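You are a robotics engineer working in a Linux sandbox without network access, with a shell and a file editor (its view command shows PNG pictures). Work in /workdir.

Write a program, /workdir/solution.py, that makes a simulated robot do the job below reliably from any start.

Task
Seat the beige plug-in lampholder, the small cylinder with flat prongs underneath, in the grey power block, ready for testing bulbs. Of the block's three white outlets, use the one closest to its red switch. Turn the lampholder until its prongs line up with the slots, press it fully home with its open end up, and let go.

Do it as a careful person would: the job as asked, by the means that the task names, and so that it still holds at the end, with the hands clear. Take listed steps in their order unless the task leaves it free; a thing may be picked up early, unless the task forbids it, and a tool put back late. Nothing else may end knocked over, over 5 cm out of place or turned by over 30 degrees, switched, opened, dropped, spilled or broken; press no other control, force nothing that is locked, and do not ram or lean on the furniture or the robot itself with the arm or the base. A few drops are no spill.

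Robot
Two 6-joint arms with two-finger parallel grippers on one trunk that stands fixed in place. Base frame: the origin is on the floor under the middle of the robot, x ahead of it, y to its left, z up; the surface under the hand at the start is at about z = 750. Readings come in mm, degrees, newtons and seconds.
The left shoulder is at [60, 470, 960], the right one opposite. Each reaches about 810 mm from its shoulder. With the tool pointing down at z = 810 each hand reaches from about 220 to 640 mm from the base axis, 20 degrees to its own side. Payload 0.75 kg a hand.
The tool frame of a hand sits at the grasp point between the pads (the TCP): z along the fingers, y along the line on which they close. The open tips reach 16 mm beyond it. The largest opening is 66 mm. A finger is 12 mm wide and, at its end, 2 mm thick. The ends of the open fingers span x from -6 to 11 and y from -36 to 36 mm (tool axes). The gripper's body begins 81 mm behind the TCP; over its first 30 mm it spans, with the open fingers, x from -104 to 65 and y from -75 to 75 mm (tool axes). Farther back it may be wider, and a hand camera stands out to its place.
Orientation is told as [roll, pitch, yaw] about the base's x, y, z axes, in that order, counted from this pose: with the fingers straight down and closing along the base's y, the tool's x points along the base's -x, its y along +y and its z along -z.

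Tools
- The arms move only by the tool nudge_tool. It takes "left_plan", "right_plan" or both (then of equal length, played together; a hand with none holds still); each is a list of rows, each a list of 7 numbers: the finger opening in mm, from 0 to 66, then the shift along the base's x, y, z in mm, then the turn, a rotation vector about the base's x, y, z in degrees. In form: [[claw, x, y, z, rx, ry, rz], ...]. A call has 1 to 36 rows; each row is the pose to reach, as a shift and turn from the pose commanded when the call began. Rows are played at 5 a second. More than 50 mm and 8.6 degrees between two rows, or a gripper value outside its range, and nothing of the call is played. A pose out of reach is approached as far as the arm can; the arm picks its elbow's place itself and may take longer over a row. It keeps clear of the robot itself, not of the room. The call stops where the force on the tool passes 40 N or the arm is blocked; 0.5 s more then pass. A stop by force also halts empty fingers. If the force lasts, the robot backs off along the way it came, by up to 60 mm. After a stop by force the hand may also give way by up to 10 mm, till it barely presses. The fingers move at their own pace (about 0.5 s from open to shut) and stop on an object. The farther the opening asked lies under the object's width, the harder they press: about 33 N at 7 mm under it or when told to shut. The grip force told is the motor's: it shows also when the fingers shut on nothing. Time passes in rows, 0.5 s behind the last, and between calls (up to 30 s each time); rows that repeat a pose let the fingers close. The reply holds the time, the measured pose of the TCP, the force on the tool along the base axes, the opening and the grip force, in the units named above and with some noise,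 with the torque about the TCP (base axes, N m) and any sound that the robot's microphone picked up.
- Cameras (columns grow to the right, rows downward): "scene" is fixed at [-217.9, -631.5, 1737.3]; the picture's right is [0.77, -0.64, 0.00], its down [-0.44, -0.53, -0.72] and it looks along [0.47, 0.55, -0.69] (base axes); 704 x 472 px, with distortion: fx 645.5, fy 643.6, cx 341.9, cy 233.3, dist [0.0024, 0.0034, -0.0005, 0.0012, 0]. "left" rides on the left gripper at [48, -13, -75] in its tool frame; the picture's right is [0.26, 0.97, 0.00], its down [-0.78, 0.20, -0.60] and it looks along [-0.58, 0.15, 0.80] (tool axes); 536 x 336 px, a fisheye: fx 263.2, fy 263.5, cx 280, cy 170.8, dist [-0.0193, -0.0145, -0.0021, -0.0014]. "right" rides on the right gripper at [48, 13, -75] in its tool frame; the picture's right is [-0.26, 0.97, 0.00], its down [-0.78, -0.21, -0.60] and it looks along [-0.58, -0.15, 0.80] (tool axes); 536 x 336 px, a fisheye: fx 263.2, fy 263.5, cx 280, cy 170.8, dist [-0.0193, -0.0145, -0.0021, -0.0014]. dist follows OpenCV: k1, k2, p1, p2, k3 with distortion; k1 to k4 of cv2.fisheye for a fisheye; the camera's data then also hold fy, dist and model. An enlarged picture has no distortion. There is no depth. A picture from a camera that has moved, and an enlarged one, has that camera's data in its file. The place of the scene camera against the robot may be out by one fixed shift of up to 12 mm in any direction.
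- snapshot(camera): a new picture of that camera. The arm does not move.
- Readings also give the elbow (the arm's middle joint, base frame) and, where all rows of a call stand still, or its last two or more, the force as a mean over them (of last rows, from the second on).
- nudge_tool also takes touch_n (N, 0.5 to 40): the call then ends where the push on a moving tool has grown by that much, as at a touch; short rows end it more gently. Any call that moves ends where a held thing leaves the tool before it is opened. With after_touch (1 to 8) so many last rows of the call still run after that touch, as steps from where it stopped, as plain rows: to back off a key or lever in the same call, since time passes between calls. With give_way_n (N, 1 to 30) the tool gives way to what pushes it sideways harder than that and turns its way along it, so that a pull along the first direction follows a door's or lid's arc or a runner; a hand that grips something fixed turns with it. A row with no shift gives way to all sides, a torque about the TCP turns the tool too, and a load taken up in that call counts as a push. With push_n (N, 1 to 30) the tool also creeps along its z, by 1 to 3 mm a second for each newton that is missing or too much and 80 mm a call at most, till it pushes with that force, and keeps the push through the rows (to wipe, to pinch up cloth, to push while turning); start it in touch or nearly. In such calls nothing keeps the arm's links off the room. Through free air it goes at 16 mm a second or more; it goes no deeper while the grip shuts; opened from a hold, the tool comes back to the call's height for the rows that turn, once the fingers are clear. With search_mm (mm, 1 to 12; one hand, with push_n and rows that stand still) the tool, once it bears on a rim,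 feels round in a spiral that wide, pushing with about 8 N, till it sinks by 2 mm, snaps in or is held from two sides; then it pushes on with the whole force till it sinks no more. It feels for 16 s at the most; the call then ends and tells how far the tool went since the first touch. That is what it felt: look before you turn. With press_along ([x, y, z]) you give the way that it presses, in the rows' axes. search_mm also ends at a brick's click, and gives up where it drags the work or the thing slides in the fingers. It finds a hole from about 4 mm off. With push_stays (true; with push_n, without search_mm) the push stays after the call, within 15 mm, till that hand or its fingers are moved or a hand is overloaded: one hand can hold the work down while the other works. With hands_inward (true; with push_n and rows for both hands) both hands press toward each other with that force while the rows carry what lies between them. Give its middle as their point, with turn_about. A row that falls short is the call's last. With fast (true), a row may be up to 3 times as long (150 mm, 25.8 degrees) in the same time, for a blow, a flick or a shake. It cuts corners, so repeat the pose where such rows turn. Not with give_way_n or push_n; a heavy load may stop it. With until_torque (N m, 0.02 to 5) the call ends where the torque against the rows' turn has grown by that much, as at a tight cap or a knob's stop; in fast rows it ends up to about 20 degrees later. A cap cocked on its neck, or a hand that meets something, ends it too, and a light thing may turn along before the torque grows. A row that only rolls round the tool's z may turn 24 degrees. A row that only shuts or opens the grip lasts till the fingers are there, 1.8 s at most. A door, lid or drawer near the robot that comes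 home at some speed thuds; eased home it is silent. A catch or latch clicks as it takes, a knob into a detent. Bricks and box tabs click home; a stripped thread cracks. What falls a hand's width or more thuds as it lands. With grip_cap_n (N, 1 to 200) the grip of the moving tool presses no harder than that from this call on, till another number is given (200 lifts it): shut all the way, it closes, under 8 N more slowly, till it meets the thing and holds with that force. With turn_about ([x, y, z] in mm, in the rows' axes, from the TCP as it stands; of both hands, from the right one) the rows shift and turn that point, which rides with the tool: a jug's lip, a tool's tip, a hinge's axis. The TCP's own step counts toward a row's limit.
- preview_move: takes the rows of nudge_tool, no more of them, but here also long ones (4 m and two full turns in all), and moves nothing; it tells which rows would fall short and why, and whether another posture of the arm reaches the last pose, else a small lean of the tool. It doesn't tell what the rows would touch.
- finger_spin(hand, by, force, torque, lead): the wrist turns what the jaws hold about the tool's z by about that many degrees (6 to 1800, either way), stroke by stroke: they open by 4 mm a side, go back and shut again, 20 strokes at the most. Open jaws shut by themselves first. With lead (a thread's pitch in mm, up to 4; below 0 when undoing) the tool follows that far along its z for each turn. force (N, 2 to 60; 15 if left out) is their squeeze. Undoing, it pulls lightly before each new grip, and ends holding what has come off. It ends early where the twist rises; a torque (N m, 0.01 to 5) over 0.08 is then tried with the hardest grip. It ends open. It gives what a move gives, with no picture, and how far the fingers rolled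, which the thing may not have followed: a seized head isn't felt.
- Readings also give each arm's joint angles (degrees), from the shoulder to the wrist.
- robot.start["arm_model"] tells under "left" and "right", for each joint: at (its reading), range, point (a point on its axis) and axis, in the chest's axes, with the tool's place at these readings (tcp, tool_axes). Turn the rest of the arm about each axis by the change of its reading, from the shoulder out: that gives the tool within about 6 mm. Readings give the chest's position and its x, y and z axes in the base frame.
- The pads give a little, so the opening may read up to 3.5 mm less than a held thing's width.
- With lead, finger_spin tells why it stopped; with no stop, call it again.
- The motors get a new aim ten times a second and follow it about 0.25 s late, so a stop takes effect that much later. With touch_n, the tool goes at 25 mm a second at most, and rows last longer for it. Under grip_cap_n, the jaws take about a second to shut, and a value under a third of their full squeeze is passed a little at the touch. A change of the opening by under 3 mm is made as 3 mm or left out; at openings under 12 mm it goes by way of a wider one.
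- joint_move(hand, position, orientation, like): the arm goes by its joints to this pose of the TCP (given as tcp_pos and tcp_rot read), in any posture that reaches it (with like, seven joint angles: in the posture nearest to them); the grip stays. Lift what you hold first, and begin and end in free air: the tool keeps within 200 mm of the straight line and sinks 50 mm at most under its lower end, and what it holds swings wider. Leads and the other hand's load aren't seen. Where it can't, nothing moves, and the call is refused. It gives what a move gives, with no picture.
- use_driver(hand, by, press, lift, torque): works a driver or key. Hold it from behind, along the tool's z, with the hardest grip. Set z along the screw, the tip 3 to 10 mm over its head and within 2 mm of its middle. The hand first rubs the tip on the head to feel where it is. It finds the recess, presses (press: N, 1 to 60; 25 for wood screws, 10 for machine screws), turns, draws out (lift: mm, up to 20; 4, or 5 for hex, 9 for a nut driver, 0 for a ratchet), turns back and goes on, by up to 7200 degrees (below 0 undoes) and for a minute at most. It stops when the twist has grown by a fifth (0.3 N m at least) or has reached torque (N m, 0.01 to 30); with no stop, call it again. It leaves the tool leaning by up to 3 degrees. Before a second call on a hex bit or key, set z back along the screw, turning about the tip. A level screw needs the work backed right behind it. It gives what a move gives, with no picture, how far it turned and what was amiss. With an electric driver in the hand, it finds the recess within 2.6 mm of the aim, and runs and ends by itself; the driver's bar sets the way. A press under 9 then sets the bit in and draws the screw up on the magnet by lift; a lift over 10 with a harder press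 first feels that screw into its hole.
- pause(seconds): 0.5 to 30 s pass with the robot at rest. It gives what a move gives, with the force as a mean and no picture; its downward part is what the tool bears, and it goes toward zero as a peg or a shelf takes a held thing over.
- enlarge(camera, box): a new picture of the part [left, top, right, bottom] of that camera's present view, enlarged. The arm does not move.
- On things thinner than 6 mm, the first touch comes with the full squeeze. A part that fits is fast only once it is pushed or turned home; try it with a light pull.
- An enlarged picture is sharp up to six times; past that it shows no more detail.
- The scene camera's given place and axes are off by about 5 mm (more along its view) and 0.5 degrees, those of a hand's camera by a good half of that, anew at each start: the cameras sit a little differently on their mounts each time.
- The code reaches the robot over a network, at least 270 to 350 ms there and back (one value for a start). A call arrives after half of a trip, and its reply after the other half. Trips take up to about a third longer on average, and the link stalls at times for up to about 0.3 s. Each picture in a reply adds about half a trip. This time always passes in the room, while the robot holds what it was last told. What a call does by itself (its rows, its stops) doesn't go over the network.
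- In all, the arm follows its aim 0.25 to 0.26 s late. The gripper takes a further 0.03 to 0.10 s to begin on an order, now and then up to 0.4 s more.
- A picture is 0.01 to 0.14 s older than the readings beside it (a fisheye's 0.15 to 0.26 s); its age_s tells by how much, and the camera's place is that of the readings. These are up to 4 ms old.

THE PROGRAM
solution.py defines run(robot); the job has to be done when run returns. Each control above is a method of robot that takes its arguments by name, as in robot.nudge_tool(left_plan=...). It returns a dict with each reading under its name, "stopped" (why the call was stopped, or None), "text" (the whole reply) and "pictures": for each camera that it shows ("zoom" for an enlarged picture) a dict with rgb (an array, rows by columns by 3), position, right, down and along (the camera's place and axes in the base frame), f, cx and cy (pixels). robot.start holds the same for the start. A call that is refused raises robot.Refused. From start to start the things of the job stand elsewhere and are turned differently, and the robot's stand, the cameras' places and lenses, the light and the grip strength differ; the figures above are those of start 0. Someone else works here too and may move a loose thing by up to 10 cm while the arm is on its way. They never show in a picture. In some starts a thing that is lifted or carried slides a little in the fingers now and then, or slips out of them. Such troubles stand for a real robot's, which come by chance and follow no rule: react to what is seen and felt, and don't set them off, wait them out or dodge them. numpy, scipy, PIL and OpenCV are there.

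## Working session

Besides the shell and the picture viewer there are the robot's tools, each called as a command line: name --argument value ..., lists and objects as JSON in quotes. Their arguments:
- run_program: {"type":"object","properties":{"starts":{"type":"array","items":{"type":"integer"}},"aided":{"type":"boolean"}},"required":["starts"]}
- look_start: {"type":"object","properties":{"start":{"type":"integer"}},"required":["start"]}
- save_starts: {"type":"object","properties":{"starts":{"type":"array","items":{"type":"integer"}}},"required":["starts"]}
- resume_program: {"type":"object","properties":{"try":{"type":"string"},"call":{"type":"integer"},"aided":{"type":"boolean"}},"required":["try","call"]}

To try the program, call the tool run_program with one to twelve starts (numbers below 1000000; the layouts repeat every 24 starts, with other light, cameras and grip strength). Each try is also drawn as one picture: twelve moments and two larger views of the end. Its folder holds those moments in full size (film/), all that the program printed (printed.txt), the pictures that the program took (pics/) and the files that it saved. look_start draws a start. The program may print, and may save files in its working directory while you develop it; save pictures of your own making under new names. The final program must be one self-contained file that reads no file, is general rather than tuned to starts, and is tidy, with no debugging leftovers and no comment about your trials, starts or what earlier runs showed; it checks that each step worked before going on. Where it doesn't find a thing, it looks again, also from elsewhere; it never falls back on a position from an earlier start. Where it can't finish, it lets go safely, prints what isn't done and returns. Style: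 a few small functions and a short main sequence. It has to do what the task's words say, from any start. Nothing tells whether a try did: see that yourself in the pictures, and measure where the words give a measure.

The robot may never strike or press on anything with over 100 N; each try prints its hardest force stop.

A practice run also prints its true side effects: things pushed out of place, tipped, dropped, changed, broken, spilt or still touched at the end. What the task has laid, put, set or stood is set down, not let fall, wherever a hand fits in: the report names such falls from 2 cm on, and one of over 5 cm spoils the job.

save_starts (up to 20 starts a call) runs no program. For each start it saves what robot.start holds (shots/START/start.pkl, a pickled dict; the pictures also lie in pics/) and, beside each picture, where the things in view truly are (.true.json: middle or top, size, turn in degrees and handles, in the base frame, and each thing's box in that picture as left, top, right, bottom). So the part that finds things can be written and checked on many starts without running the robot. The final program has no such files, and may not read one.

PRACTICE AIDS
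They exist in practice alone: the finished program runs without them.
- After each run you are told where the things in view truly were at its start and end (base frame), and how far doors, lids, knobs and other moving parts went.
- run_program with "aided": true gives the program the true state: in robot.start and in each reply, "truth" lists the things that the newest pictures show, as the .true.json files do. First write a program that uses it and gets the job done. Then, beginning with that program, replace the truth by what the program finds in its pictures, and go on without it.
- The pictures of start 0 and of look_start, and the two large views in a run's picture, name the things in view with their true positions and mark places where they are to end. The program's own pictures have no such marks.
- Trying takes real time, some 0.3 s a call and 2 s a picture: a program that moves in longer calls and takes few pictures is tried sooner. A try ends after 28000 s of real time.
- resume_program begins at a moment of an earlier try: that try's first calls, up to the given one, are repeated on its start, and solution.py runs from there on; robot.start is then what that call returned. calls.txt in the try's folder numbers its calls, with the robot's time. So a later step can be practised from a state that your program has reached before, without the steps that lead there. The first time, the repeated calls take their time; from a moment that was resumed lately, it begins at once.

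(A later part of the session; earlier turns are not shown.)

```bash
cd /workdir && sed -n 420,760p solution.py
```

```text
# The gripper's shape in the tool's frame: fingers shut on the lampholder, their tips and backs ajar, and the rest.
FINGERS = [np.vstack([corners((-7, 17 * side, 16), (11, 21 * side, 16)),
                      corners((-15, 17 * side, -50), (27, 56 * side, -50))]) for side in (-1, 1)]
FINGERTIPS = corners((-6, -AJAR / 2 - 3, 16), (11, AJAR / 2 + 3, 16))
FINGER_BACKS = np.vstack(np.linspace(FINGERTIPS, corners((-15, -56, -50), (27, 56, -50)), 6)[1:-1])
GRIPPER = np.vstack([corners((-25, -50, -55), (36, 50, -50)), corners((-30, -70, -111), (30, 70, -75)),
                     corners((65, -22, -92), (65, 22, -72)), corners((-104, -24, -120), (-104, 24, -81)),
                     corners((-40, -40, -200), (40, 40, -200))])


class Setback(Exception):
    """A step did not work out and has to be begun anew."""


@contextlib.contextmanager
def setbacks_told(robot):
    """Print a setback, a refused call or a fit that has broken down, and go on."""
    try:
        yield
    except (Setback, robot.Refused, ValueError, cv2.error) as trouble:
        print("Setback:", trouble)


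class Arm:
    """One arm with its gripper and camera.  It keeps track of the pose last commanded, of the
    lampholder's pose in the hand (held), of whether that has snapped home and of the grasps that missed."""

    def __init__(self, robot, name):
        self.robot, self.name, self.side = robot, name, 1 if name == "left" else -1
        model = robot.start["arm_model"][name]
        _, shoulder, _, elbow, _, wrist, _ = np.array(model["point"])
        self.shoulder = shoulder + robot.start["chest position"]
        self.links = norm(elbow - shoulder), norm(wrist - elbow), norm(model["tcp"] - wrist)
        self.bend = np.degrees(np.arccos((elbow - shoulder)[2] / self.links[0])) - model["at"][1]
        self.sign = np.sign(model["axis"][0][2])
        self.limits = np.array(model["range"], float)
        self.snapped, self.missed = False, []
        self.read(robot.start)
        self.command, self.claw, self.held, self.leads = self.pose, OPEN, None, LEADS.copy()
        first = robot.start["pictures"][name]
        self.cast = colour_cast(first)
        self.lens = {key: first[key] for key in ("f", "fy", "cx", "cy", "dist", "model")}
        self.mount = inv(self.pose) @ camera_pose(first)
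        self.picture_size = np.array(first["rgb"].shape[1::-1])

    def read(self, reply):
        turn = Rotation.from_euler("xyz", reply[self.name + "_tcp_rot"], degrees=True)
        self.pose = pose(reply[self.name + "_tcp_pos"], turn.as_rotvec(degrees=True)) @ DOWN
        self.joints = np.array(reply[self.name + "_joint angles"])
        self.width = reply[self.name + "_width"]
        self.snapped |= "snap" in str(reply.get("heard"))

    def tool_pose(self, q):
        upper, fore, hand = self.links
        return (pose(self.shoulder, (0, 0, self.sign * q[0])) @ pose(turn=(0, q[1] + self.bend, 0))
                @ pose((0, 0, upper), (0, q[3] - self.bend - 90, 0)) @ pose((fore, 0, 0), (self.sign * q[4], 0, 0))
                @ pose(turn=(0, q[5], 0)) @ pose((hand, 0, 0), (self.sign * q[6], 0, 0)) @ pose(turn=(0, 90, 0)))

    def angles(self, T):
        """Joint angles for a tool pose; the elbow stays a little bent and the wrist never flips."""
        upper, fore, hand = self.links
        wrist = T[:3, 3] - hand * T[:3, 2] - self.shoulder
        span = min(norm(wrist), upper + fore - 6)
        swing = np.degrees(np.arctan2(wrist[1], wrist[0]))
        rise = np.arcsin(wrist[2] / norm(wrist)) + np.arccos((upper ** 2 + span ** 2 - fore ** 2) / (2 * upper * span))
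        lift = 90 - np.degrees(rise) - self.bend
        elbow = 180 - np.degrees(np.arccos((upper ** 2 + fore ** 2 - span ** 2) / (2 * upper * fore))) + self.bend
        forearm = pose(turn=(0, 0, swing)) @ pose(turn=(0, lift + elbow - 90, 0))
        m = (forearm.T @ T @ pose(turn=(0, -90, 0)))[:3, :3]
        roll, spin = np.degrees(np.arctan2((m[1, 0], m[0, 1]), (-m[2, 0], m[0, 2])))
        pitch = np.degrees(np.arccos(m[0, 0].clip(-1, 1)))
        return np.array([self.sign * swing, lift, 0, elbow, self.sign * roll, pitch, self.sign * spin])

    def margin(self, *poses):
        """How far (degrees) these tool poses keep from the joints' limits and from a straight elbow or wrist."""
        q = np.array([self.angles(T) for T in poses])
        room = np.delete(np.minimum(q - self.limits[:, 0], self.limits[:, 1] - q), 2, axis=1).min()
        jump = abs(np.diff(q, axis=0)).max(initial=0)
        return min(room - 4, q[:, 5].min() - 10, q[:, 3].min() - self.bend - 19, 90 - jump)

    def joint_move(self, q):
        goal = self.tool_pose(q)
        angles = Rotation.from_matrix((goal @ DOWN)[:3, :3]).as_euler("xyz", degrees=True)
        self.follow(goal, self.robot.joint_move(hand=self.name, position=goal[:3, 3].tolist(),
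                                                orientation=angles.tolist(), like=q.tolist()))

    def travel(self, goal):
        """Swing to a pose by the joints; in stages, where the hand would dip or the whole swing is refused."""
        def lowest(q):
            T = self.tool_pose(q)
            return min(T[2, 3] - 60, place(T, GRIPPER)[:, 2].min())
        end = self.angles(goal).clip(*self.limits.T)
        floor = min(lowest(self.joints), lowest(end))
        if min(map(lowest, np.linspace(self.joints, end, 12))) > floor - 20:
            with contextlib.suppress(self.robot.Refused):
                return self.joint_move(end)
        for q in np.linspace(self.joints, end, int(abs(end - self.joints).max() / 40) + 2)[1:-1]:
            while lowest(q) < floor + 10:
                q[1] -= 1
            self.joint_move(q)
        self.joint_move(end)

    def relaxed(self):
        """The command under which the hand stays where it is and presses on nothing."""
        return self.tool_pose(self.angles(self.pose) + self.leads.mean(0))

    def follow(self, command, reply, may_stop=False):
        """Take in the reply to a move."""
        self.read(reply)
        self.command = self.relaxed() if reply["stopped"] else command
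        if reply["stopped"] and not may_stop:
            raise Setback(reply["stopped"])

    def play(self, poses, may_stop=False):
        """Command these tool poses in turn, each a row or, if it is far, a straight line of rows."""
        rows = []
        for start, end in zip([self.command, *poses], [*poses, poses[-1]]):
            step = difference(start, end)
            parts = np.linspace(0, 1, int(max(norm(step[:3]) / 15, norm(step[3:]) / 5)) + 2)[1:]
            rows += [[self.claw, *difference(self.command, moved(start, step * part)).tolist()] for part in parts]
        self.follow(poses[-1], self.robot.nudge_tool(**{self.name + "_plan": rows}), may_stop)

    def grip(self, claw, held=None):
        self.claw, self.held = claw, held
        self.play([self.command] * 3)

    def reach(self, goal, tolerance=3.0, tries=3):
        """Move to a pose.  Each joint is first led by what its friction and sag take away, so the way is straight."""
        for _ in range(tries):
            error = difference(self.pose, goal)
            if max(norm(error[:3]), norm(error[3:])) < tolerance:
                break
            before, wanted = self.angles(self.pose), self.angles(goal)
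            ways, moving = ((wanted > before).astype(int), np.arange(7)), abs(wanted - before) > 0.12
            lead = np.where(moving, self.leads[ways], self.angles(self.command) - before)
            self.play([self.tool_pose(before + lead), self.tool_pose(wanted + lead)])
            self.leads[ways] += 0.4 * moving * np.clip(wanted - self.angles(self.pose), -0.6, 0.6)
            self.leads = self.leads.clip(LEADS - 1, LEADS + 1)

    def deflection(self, q, point, force):
        """How far (degrees) the soft joints give way when a point in the tool's frame exerts a force."""
        levers = [place(self.tool_pose(q + dq), point) - place(self.tool_pose(q), point) for dq in np.eye(7)]
        return np.degrees(np.degrees(levers) @ force / 1000 / STIFFNESS)

    def glide(self, stops, may_stop=False):
        """Pass through stops (tool pose, force that the grip exerts, rows to get there) in one call."""
        before, aim = self.angles(self.pose), self.angles(self.command)
        lead, poses = self.leads.mean(0), []
        for goal, force, rows in stops:
            wanted = self.angles(goal)
            lead = np.where(abs(wanted - before) > 0.05, self.leads[(wanted > before).astype(int), np.arange(7)], lead)
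            lead[1] = self.leads[1, 1]      # the shoulder always bears down
            following = wanted + lead + self.deflection(wanted, place(self.held, GRIP), force)
            poses += [self.tool_pose(q) for q in np.linspace(aim, following, rows + 1)[1:]]
            before, aim = wanted, following
        self.play(poses, may_stop)

    def view(self):
        """The camera's present place and lens, for working out where things will show."""
        T = self.pose @ self.mount
        return dict(self.lens, right=T[:3, 0], down=T[:3, 1], along=T[:3, 2], position=T[:3, 3])

    def snapshot(self):
        return self.robot.snapshot(camera=self.name)["pictures"][self.name]

    def enlarge(self, point, half_mm):
        """An enlarged picture of what lies within half_mm of a point."""
        view = self.view()
        half = int(np.clip(view["f"] * half_mm / norm(point - view["position"]), 45, self.picture_size.min() // 2))
        middle = np.clip(project(view, point), half, self.picture_size - half).astype(int)
        box = np.r_[middle - half, middle + half].tolist()
        return self.robot.enlarge(camera=self.name, box=box)["pictures"]["zoom"]


def camera_pose(pic):
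    T = pose(pic["position"])
    T[:3, :3] = np.transpose([pic["right"], pic["down"], pic["along"]])
    return T


# ---------------------------------------------------------------- choosing the grasp

# Tool poses in the lampholder's frame, by the fingers' lean from its axis.  Square grasps are made with the tips.
SIDE_GRASPS = {lean: leaning(GRIP - (4 if lean < 90 else 10, 0, 0), 0, lean) for lean in (53, 47, 60, 70, 90)}
END_GRASP = leaning((-24, 0, HEIGHT / 2), 0, 90) @ pose(turn=(0, 0, 90))    # for when it lies along a wall
APPROACH = ((7, 0, -101), (12, 0, -53), (7, 0, -22), (0, 0, 0))     # from the grasp, in tool axes
STAND = np.array([(-500, -1000, 0), (177, 1000, TABLE_Z + 85)])
BLOCK = np.array([[(-31, -200, -40), (31, 135, 0)], [(-18, -190, 0), (18, -30, 12)]])


def raised(T, height):
    return pose((0, 0, height)) @ T


def box_distance(points, box):
    outside = np.maximum(box[0] - points, points - box[1])
    return (norm(np.maximum(outside, 0), axis=1) + np.minimum(outside.max(1), 0)).min()


def clearance(tool, block):
    """Room (mm) that the gripper has to spare toward table, block and the robot's stand."""
    body, tips = place(tool, GRIPPER), place(tool, FINGERTIPS)
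    stand = box_distance(np.vstack([body, tips]), STAND)
    edge = box_distance(place(inv(block) @ tool, FINGER_BACKS) * (1, 1, 3), BLOCK[0] * (1, 1, 3))    # heights are surer
    return min(body[:, 2].min() - TABLE_Z - 12, 4 * (tips[:, 2].min() - TABLE_Z + 2),
               stand, max(stand - 16, stand / 8), max(edge - 8, 1 + edge / 10),     # close only if need be
               *(box_distance(place(inv(block), body), box) for box in BLOCK),
               *(box_distance(place(inv(block), tips), box) + 8 for box in BLOCK))


def ease(arm, poses, block):
    """How comfortably an arm passes these tool poses; under 0 it can't."""
    room = min(clearance(T, block) for T in poses)
    return min(room, arm.margin(*poses)) if room > 0 else room


def way_in(seat, held):
    """Tool poses from a close look at the outlet down to the seated lampholder."""
    return [raised(seat @ inv(held), height) for height in (38, 0)]


def seating(arm, held, block):
    """The ease of plugging in what is held so, and which way round (a turn about the axis)."""
    return max(((ease(arm, way_in(block @ turn, held), block), turn)
                for turn in (pose(), pose(turn=(0, 0, 180)))), key=lambda option: option[0])


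def way_to(grasp, azimuth):
    """Tool poses, in the lampholder's frame, that lead to a grasp from one side."""
    return [pose(turn=(0, 0, azimuth)) @ grasp @ pose(shift) for shift in APPROACH]


def merit(arm, lamp, way, block, prongs_seen=True):
    """Under 0 for a grasp that can't be had, over 100 for one that also suits plugging in."""
    take = ease(arm, [lamp @ T for T in way], block)
    if any(norm(difference(lamp @ way[-1], T) / np.repeat((60, 30), 3)) < 1 for T in arm.missed):
        take = min(take, 0.01)      # what has missed before is the last resort
    seat = seating(arm, inv(way[-1]), block)[0] if prongs_seen and take > 0 else take
    return 100 + min(take, seat, 20) + 0.05 * (take + seat) if min(take, seat) > 2 else min(take, 20)


def choose_grasp(arms, lamp, block, prongs_seen):
    """An arm and its way to the best grasp."""
    def options(grasp):
        for end, azimuth in itertools.product((pose(), END_FOR_END), range(0, 360, 5)):
            way = [end @ T for T in way_to(grasp, azimuth)]
            if (lamp @ way[-1])[2, 2] < -0.3 and clearance(lamp @ way[-1], block) > 0:
                yield from (((arm, way), merit(arm, lamp, way, block, prongs_seen)) for arm in arms)
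    # Leaning fingers suit plugging in; upright ones can turn a lying lampholder farthest.
    roomy = [(choice, score - 0.4 * abs(lean - (53 if score > 100 else 90)))
             for lean, grasp in SIDE_GRASPS.items() for choice, score in options(grasp) if score > 2]
    possible = roomy or [(choice, score) for grasp in (END_GRASP, *SIDE_GRASPS.values())
                         for choice, score in options(grasp) if score > 0]
    if not possible:
        raise Setback("no arm can reach the lampholder")
    return best_of(possible)[0]


def resting_place(arms, arm, block):
    """The tool pose that lays what is held before the block, so that a good grasp comes from above."""
    def worth(lamp):
        tool = lamp @ inv(arm.held)
        lay = ease(arm, [raised(tool, 60), tool], block)
        if lay <= 0:
            return lay
        way = way_to(SIDE_GRASPS[53], np.degrees(np.arctan2(-lamp[2, 1], -lamp[2, 0])))
        return min(lay, 8) + max(0, *(merit(other, lamp, way, block) for other in arms))
    spot = block[0, 3] - 115, 0, TABLE_Z + RADIUS
    options = [pose(spot, (0, 0, azimuth)) @ pose(turn=(0, -90, 0)) @ pose(np.negative(MIDDLE), (0, 0, roll))
               for azimuth in range(0, 360, 20) for roll in range(0, 360, 10)]
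    return max(options, key=worth) @ inv(arm.held)


# ---------------------------------------------------------------- looking around

SAFE_Z = TABLE_Z + 165
WORK_AREA = grid(340, 2, (400, 20))[:, 45:-45] + (0, 0, TABLE_Z + 25)
# Which arm looks from where: TCP x and y, azimuth and lean of the fingers.
LOOKOUTS = ((1, 330, -80, 15, -15), (0, 290, 80, 0, -30), (0, 290, 40, -30, -10),
            (1, 290, -40, 45, -10), (1, 330, -120, 0, -30), (0, 330, 160, 0, -30))


def draw_back(arm, start):
    """Draw the open fingers away from what lies between them at a tool pose."""
    arm.reach(raised(start @ pose((0, 0, -35)), 12), tries=1)


def let_go(arm):
    """Ease the push, open the fingers a little if they grip, and draw them back."""
    arm.play([arm.relaxed()], may_stop=True)
    arm.grip(min(arm.width + 15, OPEN) if arm.width > arm.claw + 5 else arm.claw)
    draw_back(arm, arm.pose)


def back_off(arm):
    """Bring the hand up into free air."""
    if arm.pose[2, 3] < SAFE_Z - 30:
        if arm.held is None:
            draw_back(arm, arm.pose)
            arm.claw = OPEN
        arm.reach(raised(arm.pose, SAFE_Z - arm.pose[2, 3]), tries=1)


def park(arm):
    home = leaning((350, 330 * arm.side, 1030), -20 * arm.side, 0)
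    if norm(difference(arm.pose, home)) > 25:
        back_off(arm)
        arm.travel(home)


def swing(arms, arm, goal):
    """Bring one hand through free air to above a pose, with the other one out of its way."""
    back_off(arm)
    park(arms[arm is arms[0]])
    arm.travel(raised(goal, max(SAFE_Z - goal[2, 3], 0)))


def lookouts(arms):
    """Yield an arm and its picture from one high viewpoint after another."""
    for index, x, y, azimuth, lean in LOOKOUTS:
        swing(arms, arms[index], leaning((x, y, 1010), azimuth, lean))
        yield arms[index], arms[index].snapshot()


def level(T, height):
    """A pose as it must truly be if it rests on something level: axis vertical or flat."""
    axis = T[:3, 2] * ((0, 0, 1) if abs(T[2, 2]) > 0.7 else (1, 1, 0))
    turn = Rotation.align_vectors([axis], [T[:3, 2]])[0].as_rotvec(degrees=True)
    return moved(T, np.r_[0, 0, height - T[2, 3], turn])


def resting(lamp, block):
    """The lampholder's pose as it must truly be: on the table or the block, and before the robot's stand."""
    over_block = box_distance(place(inv(block) @ lamp, [MIDDLE]) * (1, 1, 0), BLOCK[0]) <= 0
    height = PRONG_LENGTH if lamp[2, 2] > 0.7 else HEIGHT if lamp[2, 2] < -0.7 else RADIUS
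    lamp = level(lamp, (FACE_Z if over_block else TABLE_Z) + height)
    return pose((max(0, STAND[1, 0] - place(lamp, BODY)[:, 0].min()), 0, 0)) @ lamp


def find_block(arms):
    frames = [pose((480, 0, FACE_Z), (0, 0, turn)) for turn in range(0, 360, 6)]
```

```bash
cd /workdir && sed -n 760,1100p solution.py
```

```text
    frames = [pose((480, 0, FACE_Z), (0, 0, turn)) for turn in range(0, 360, 6)]
    for arm, pic in lookouts(arms):
        block = see_block(pic, balanced(pic, arm.cast, 0.8), frames, 200)
        if block is not None:
            return level(block, FACE_Z)
    raise Setback("the power block is nowhere to be seen")


def beige_spots(pic, cast):
    """Places over the table that show a lampholder's worth of beige, the likeliest first."""
    score = cv2.blur(np.nan_to_num(sample(beige(balanced(pic, cast, 1)), project(pic, WORK_AREA))), (15, 15))
    for _ in range(3):
        _, best, _, (column, row) = cv2.minMaxLoc(score)
        if best > 0.4:
            yield WORK_AREA[row, column]
        cv2.circle(score, (column, row), 30, 0, -1)


def find_lampholder(arms):
    """The lampholder's pose, and whether its prongs showed."""
    for arm, pic in lookouts(arms):
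        for spot in beige_spots(pic, arm.cast):
            lamp, quality, prongs = see_resting(arm.enlarge(spot, 55), arm.cast, spot, 55)
            if quality > 0.5:
                return lamp, lamp[2, 2] < 0.7 and prongs > PLAIN
    raise Setback("the lampholder is nowhere to be seen")


# ---------------------------------------------------------------- taking the lampholder

def look_again(arm, lamp, reach):
    """The lampholder as it shows now within reach (mm) of its last pose."""
    middle = place(lamp, MIDDLE)
    seen, quality, _ = see_resting(arm.enlarge(middle, reach), arm.cast, middle, reach)
    if quality < 0.4:
        raise Setback("the lampholder is no longer where it was")
    return seen


def spin_between(a, b):
    """Turn (degrees, within +-90) about the axis of pose a that brings its prongs to those of pose b."""
    x, y, _ = a[:3, :3].T @ b[:3, 0]
    return (np.degrees(np.arctan2(y, x)) + 90) % 180 - 90


def close_in(arm, lamp, block, way, stops):
    """Go to these stops of a way toward the lampholder, looking at each.

    Returns the last sight of it, and that pose without any turn about its axis (None if the way no longer suits)."""
    for stop in stops:
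        arm.reach(lamp @ way[stop])
        seen = look_again(arm, lamp if stop else look_again(arm, lamp, 110), 50)
        if seen[:3, 2] @ lamp[:3, 2] < 0.85 or stop and norm(seen[:3, 3] - lamp[:3, 3]) > 20:
            return seen, None
        turn = Rotation.align_vectors([seen[:3, 2]], [lamp[:3, 2]])[0].as_rotvec(degrees=True)
        lamp = moved(lamp, np.r_[seen[:3, 3] - lamp[:3, 3], turn])
        if stop < 2 and ease(arm, [resting(lamp, block) @ T for T in way], block) < -4:
            return seen, None
    return seen, lamp


def see_near(arm, start):
    """A close picture, and in it the pose of the lampholder, which is known to within some mm."""
    pic = arm.enlarge(start[:3, 3], 45)
    rgb = balanced(pic, arm.cast, 1.2)
    lamp, quality = best_of(fit_body(pic, rgb, [start], (8, 8, 8, 10, 10, 10), guide) for guide in (None, beige(rgb)))
    if quality < 0.3 or arm.claw == SHUT and arm.width < EMPTY:
        raise Setback("the lampholder does not show where it should be")
    return pic, lamp


def see_held(arm, end_known=True):
    """Measure anew how the lampholder sits in the hand; returns the picture."""
    pic, lamp = see_near(arm, arm.pose @ arm.held)
    rgb = balanced(pic, arm.cast, 1.2)
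    if not end_known:
        lamp = fit_ends(pic, rgb, lamp, PLAIN)[0]
    lamp = lamp @ pose(turn=(0, 0, spin_between(lamp, fit_prongs(pic, rgb, lamp)[0])))
    arm.held = inv(arm.pose) @ fit_whole(pic, rgb, lamp)
    return pic


def lift(arm, lamp, grasp):
    """Shut the fingers on the lampholder, raise it and look at it."""
    arm.reach(grasp, 2)
    arm.grip(SHUT, inv(arm.pose) @ lamp)
    if arm.width < EMPTY:
        raise Setback("the fingers closed on nothing")
    arm.reach(raised(arm.pose, 55), tries=1)
    see_held(arm, end_known=False)


def see_prongs(arms, block, lamp):
    """The lampholder as it shows from low beside it, since from above its body hides the prongs."""
    arm, way = choose_grasp(arms, lamp, block, prongs_seen=False)
    swing(arms, arm, lamp @ way[0])
    return close_in(arm, lamp, block, way, stops=(0,))[0]


def take(arms, block):
    """Find and lift the lampholder; returns the arm that has it."""
    seen, prongs_seen = find_lampholder(arms)
    if not prongs_seen:
        seen = see_prongs(arms, block, resting(seen, block))
    for attempt in range(5):
        lamp = resting(seen, block)
        arm, way = choose_grasp(arms, lamp, block, prongs_seen=True)
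        swing(arms, arm, lamp @ way[0])
        seen, lamp = close_in(arm, lamp, block, way, stops=(0, 1))
        if lamp is None or abs(spin_between(lamp, seen)) > 15 and attempt < 3:
            continue
        by_ends = abs(way[-1][2, 1]) > 0.5
        arm.claw = OPEN if lamp[2, 2] > 0.7 or by_ends else AJAR
        arm.missed.append(lamp @ way[-1])       # a setback from here on leaves it listed
        seen, lamp = close_in(arm, lamp, block, way, stops=(2, 3))
        if lamp is not None:
            lift(arm, seen, lamp @ way[-1])
        arm.missed.pop()
        if arm.held is not None:
            return arm
    raise Setback("the lampholder keeps eluding the hand")


def set_down(arm):
    """Lower the lampholder in small steps until something bears it, and let go."""
    start = arm.pose
    for _ in range(30):
        height = arm.pose[2, 3]
        arm.glide([(raised(start, height - start[2, 3] - 7), (0, 0, -1), 3)])
        if arm.pose[2, 3] > height - 2:
            return let_go(arm)
    raise Setback("nothing was felt under the lampholder")


def lay_down(arms, arm, block):
    """Lay the lampholder on the table, to be taken anew."""
    tool = resting_place(arms, arm, block)
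    swing(arms, arm, tool)
    arm.reach(raised(tool, 55))
    arm.reach(raised(tool, 30), tries=1)
    set_down(arm)


# ---------------------------------------------------------------- plugging in

def hidden(arm, pic, lamp, grow):
    """Mask of what the lampholder and the fingers hide."""
    return cover(pic, lamp, BODY, *PRONGS, grow=grow) | cover(pic, arm.pose, *FINGERS, grow=grow)


def around(arm, pic, lamp):
    """A picture with the lampholder and the fingers blanked out."""
    rgb = balanced(pic, arm.cast, 0.8)
    rgb[hidden(arm, pic, lamp, 4)] = np.nan
    return rgb


def see_both(arm, block):
    """Measure the hovering lampholder and the block in one close picture; returns the block's pose."""
    pic = see_held(arm)
    block = refit_block(pic, around(arm, pic, arm.pose @ arm.held), block)
    if block is None:
        raise Setback("the outlet does not show under the lampholder")
    return block


def see_plugged(arm, block, lamp):
    """Measure anew where the block is and the lampholder on it; too little shows to tell their turns.

    Returns both poses and the gap (mm) between them."""
    pic, seen = see_near(arm, lamp)
    block = track_block(pic, around(arm, pic, seen), block)
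    if block is None:
        raise Setback("the outlet does not show around the lampholder")
    foot, eye = place(inv(block), [seen[:3, 3], pic["position"]])
    sight = foot - eye      # distance along the line of sight is the least certain: take it from the outlet
    gap = foot[2] - sight[2] * (foot[:2] @ sight[:2]) / (sight[:2] @ sight[:2])
    if gap < -3 or norm(foot[:2]) > 15:
        raise Setback("the lampholder is not on its outlet")
    lamp = pose(place(seen, GRIP) - place(lamp, GRIP)) @ lamp
    if arm.held is not None:
        arm.held = inv(arm.pose) @ lamp
    return block, lamp, gap


def viewpoints(arm, block):
    """Tool poses near the one for plugging in, those first that best show both the outlets and the switch."""
    pic, tool = arm.snapshot(), block @ inv(arm.held)
    rows, columns = np.indices(pic["rgb"].shape[:2])
    sharp = (np.hypot(rows - pic["cy"], columns - pic["cx"]) < 0.9 * pic["f"]) & (rows > 15)
    free = (sharp & ~hidden(arm, pic, arm.pose @ arm.held, 15)).astype(np.float32)
    landmarks = [PLATE + (0, y, 0) for y in (*OUTLETS_Y, RESET[1], SWITCH[1])]

    def shown(view):
        points = place(arm.pose @ inv(view) @ block, landmarks)
        sizes = np.nansum(sample(free, project(pic, points)) / norm(points - pic["position"], axis=2), 1)
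        return sizes[:3].sum() * sizes[3:].sum()
    views = [pose(shift) @ tool for shift in grid(120, 20).reshape(-1, 3) + (0, 0, 51)]
    return sorted((view for view in views if ease(arm, [view, tool], block) > 0), key=shown, reverse=True)


def carry_to_outlet(arms, arm, block):
    """Make sure of the outlet from the posture for plugging in; returns the block as seen from there."""
    for view in viewpoints(arm, block)[:9:3]:
        swing(arms, arm, view)
        arm.reach(view)
        see_held(arm)
        pic = arm.snapshot()
        tilts = itertools.product(range(-6, 7, 3), range(-6, 7, 3), (-6, 0, 6))
        frames = [pose(pic["position"], tilt) @ pose(np.negative(pic["position"])) @ block for tilt in tilts]
        seen = see_block(pic, around(arm, pic, arm.pose @ arm.held), frames, 50)
        if seen is not None:
            arm.reach(way_in(seen, arm.held)[0])
            return see_both(arm, seen)
    raise Setback("the outlet is not where it was expected")


def tips_at(arm, block, position, tilt=0):
    """The tool pose that puts the prongs' tips at a position over the outlet, tilted along the slots."""
    return block @ pose(position, (0, tilt, 0)) @ inv(arm.held @ TIPS)


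def slide_in(arm, block):
    """Slide the tilted prongs lightly across the slots till their low corners catch, then along till they drop in."""
    outward = np.r_[np.sign((block[:3, 3] - arm.shoulder) @ block[:3, :2]), 1]
    tilt = 6 * outward[0]
    for start, touch in ((-2, 0.8), (-3, 1.0), (-2, 1.3), (-1, 1.0), (-3, 1.6), (-2, 0.6)):
        for y, z in ((-8, 11), (-5, 4)):
            arm.reach(tips_at(arm, block, outward * (start, y, z), tilt), 1, 1)
            block = see_both(arm, block)
        stops = (((start, -3, 0), (0, 0, -1), 4), ((start, 3, 0), (0, 0.5, -1), 10),
                 ((3, 0, 0), (0.7, 0.25, -1), 10), ((0, 0, -3), (0, 0, -3.5), 4))
        arm.glide([(tips_at(arm, block, outward * position, tilt), block[:3, :3] @ (outward * force) * touch, rows)
                   for position, force, rows in stops])
        block, _, gap = see_plugged(arm, block, arm.pose @ arm.held)
        if gap < PRONG_LENGTH - 1.8:
            return block
        arm.reach(raised(arm.pose, 15))
    raise Setback("the prongs do not find the slots")


def push(arm, block, force, most):
    """Push harder and harder, steering the lampholder upright, till it is home, the fingers slide or the most is spent.

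    Returns block and lampholder as last seen, and the gap between them."""
    sideways, home, holds = np.zeros(2), False, []
    while True:
        goal = tips_at(arm, block, (0, 0, (inv(block) @ arm.pose @ arm.held @ TIPS)[2, 3] - 1.5))
        arm.glide([(goal, block[:3, :3] @ np.r_[sideways, -force], 4)], may_stop=True)
        block, lamp, gap = see_plugged(arm, block, arm.pose @ arm.held)
        holds.append(place(arm.held, GRIP))
        arm.snapped |= gap < 0.6        # a snap between two moves goes unheard
        settled, home = home, arm.snapped and gap < 1.2 and force > 20      # one more push settles it
        if settled or force >= most and not home or norm(holds[-1] - holds[0]) > 5:
            return block, lamp, gap
        lean = place(inv(block) @ lamp, GRIP)[:2]
        sideways = np.clip(sideways - 1.1 * lean * min(force / 12, 1), -force / 2, force / 2).clip(-14, 14)
        force = min(force + (3 if force < 18 or norm(lean) < 1.5 else 1.5), most)


def insert(arms, arm, block):
    """Get the prongs well into their slots; returns block, lampholder and gap as that arm sees them."""
    block, lamp, gap = push(arm, slide_in(arm, carry_to_outlet(arms, arm, block)), 3, 12)
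    if gap > PRONG_LENGTH - 7:
        raise Setback("the prongs do not sink into the slots")
    return block, lamp, gap


def bear_on_top(arm, lamp, held):
    """Set the fingertips, leaning as in a grasp, on the lampholder's open end, where they cannot slide down."""
    tool = lamp @ inv(pose((ON_TOP - place(held, (0, 0, HEIGHT))) * (1, 0, 1)) @ held)
    arm.reach(raised(tool, 14), 1)
    arm.grip(NARROW)
    arm.reach(tool, 1, 2)
    arm.held = inv(arm.pose) @ lamp


def press_home(arm, block, lamp, gap):
    """Press the lampholder home by the grip, let go and look; while a gap shows, press from the top."""
    held = arm.held
    for attempt, allowed in enumerate((1.2, 1.2, 1.2, 1.6)):
        with setbacks_told(arm.robot):
            if attempt:
                bear_on_top(arm, lamp, held)
            block, lamp, gap = push(arm, block, 6 if attempt else 15, 34)
        with setbacks_told(arm.robot):
            let_go(arm)
            if attempt:
                arm.grip(AJAR)
                draw_back(arm, block @ inv(held))       # from there the whole outlet shows
            block, lamp, gap = see_plugged(arm, block, raised(block, gap))
            arm.snapped = gap < 0.6 or arm.snapped and gap < 3
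            if gap < allowed and (attempt or arm.snapped):
                return
    raise Setback("the lampholder does not show fully home")


# ---------------------------------------------------------------- the job

def holder(arms):
    """The arm that still has the lampholder, if any; a hand that has lost it is opened."""
    for arm in arms:
        if arm.held is not None and arm.width < EMPTY:
            arm.grip(OPEN)
    return next((arm for arm in arms if arm.held is not None), None)


def plug_in(robot, arms):
    """Fetch the lampholder and seat it.  Begin anew after each setback, with a fresh grasp if need be."""
    block, misses = None, 0
    for tries_left in reversed(range(12)):
        with setbacks_told(robot):
            arm = holder(arms)
            if arm is None and tries_left > 1:
                block, misses = find_block(arms), 0
                arm = take(arms, block)
            if arm is None:
                break
            room, turn = seating(arm, arm.held, block)
            arm.held = arm.held @ turn
            if room > 0 and misses < 2 and tries_left > 1:
                misses += 1
                return press_home(arm, *insert(arms, arm, block))
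            lay_down(arms, arm, block)
        if any(arm.snapped for arm in arms):
            raise Setback("the lampholder has snapped into the outlet, but was not seen to be fully home")
    raise Setback("the lampholder is not seated in the outlet")


def run(robot):
    arms = [Arm(robot, "left"), Arm(robot, "right")]
    try:
        plug_in(robot, arms)
        print("The lampholder is plugged in.")
    except Setback as trouble:
        print("Not done:", trouble)
    for arm in 2 * arms:        # the second round only moves a hand that was stopped in the first
        with setbacks_told(robot):
            if arm.held is not None:
                set_down(arm)
            back_off(arm)
```

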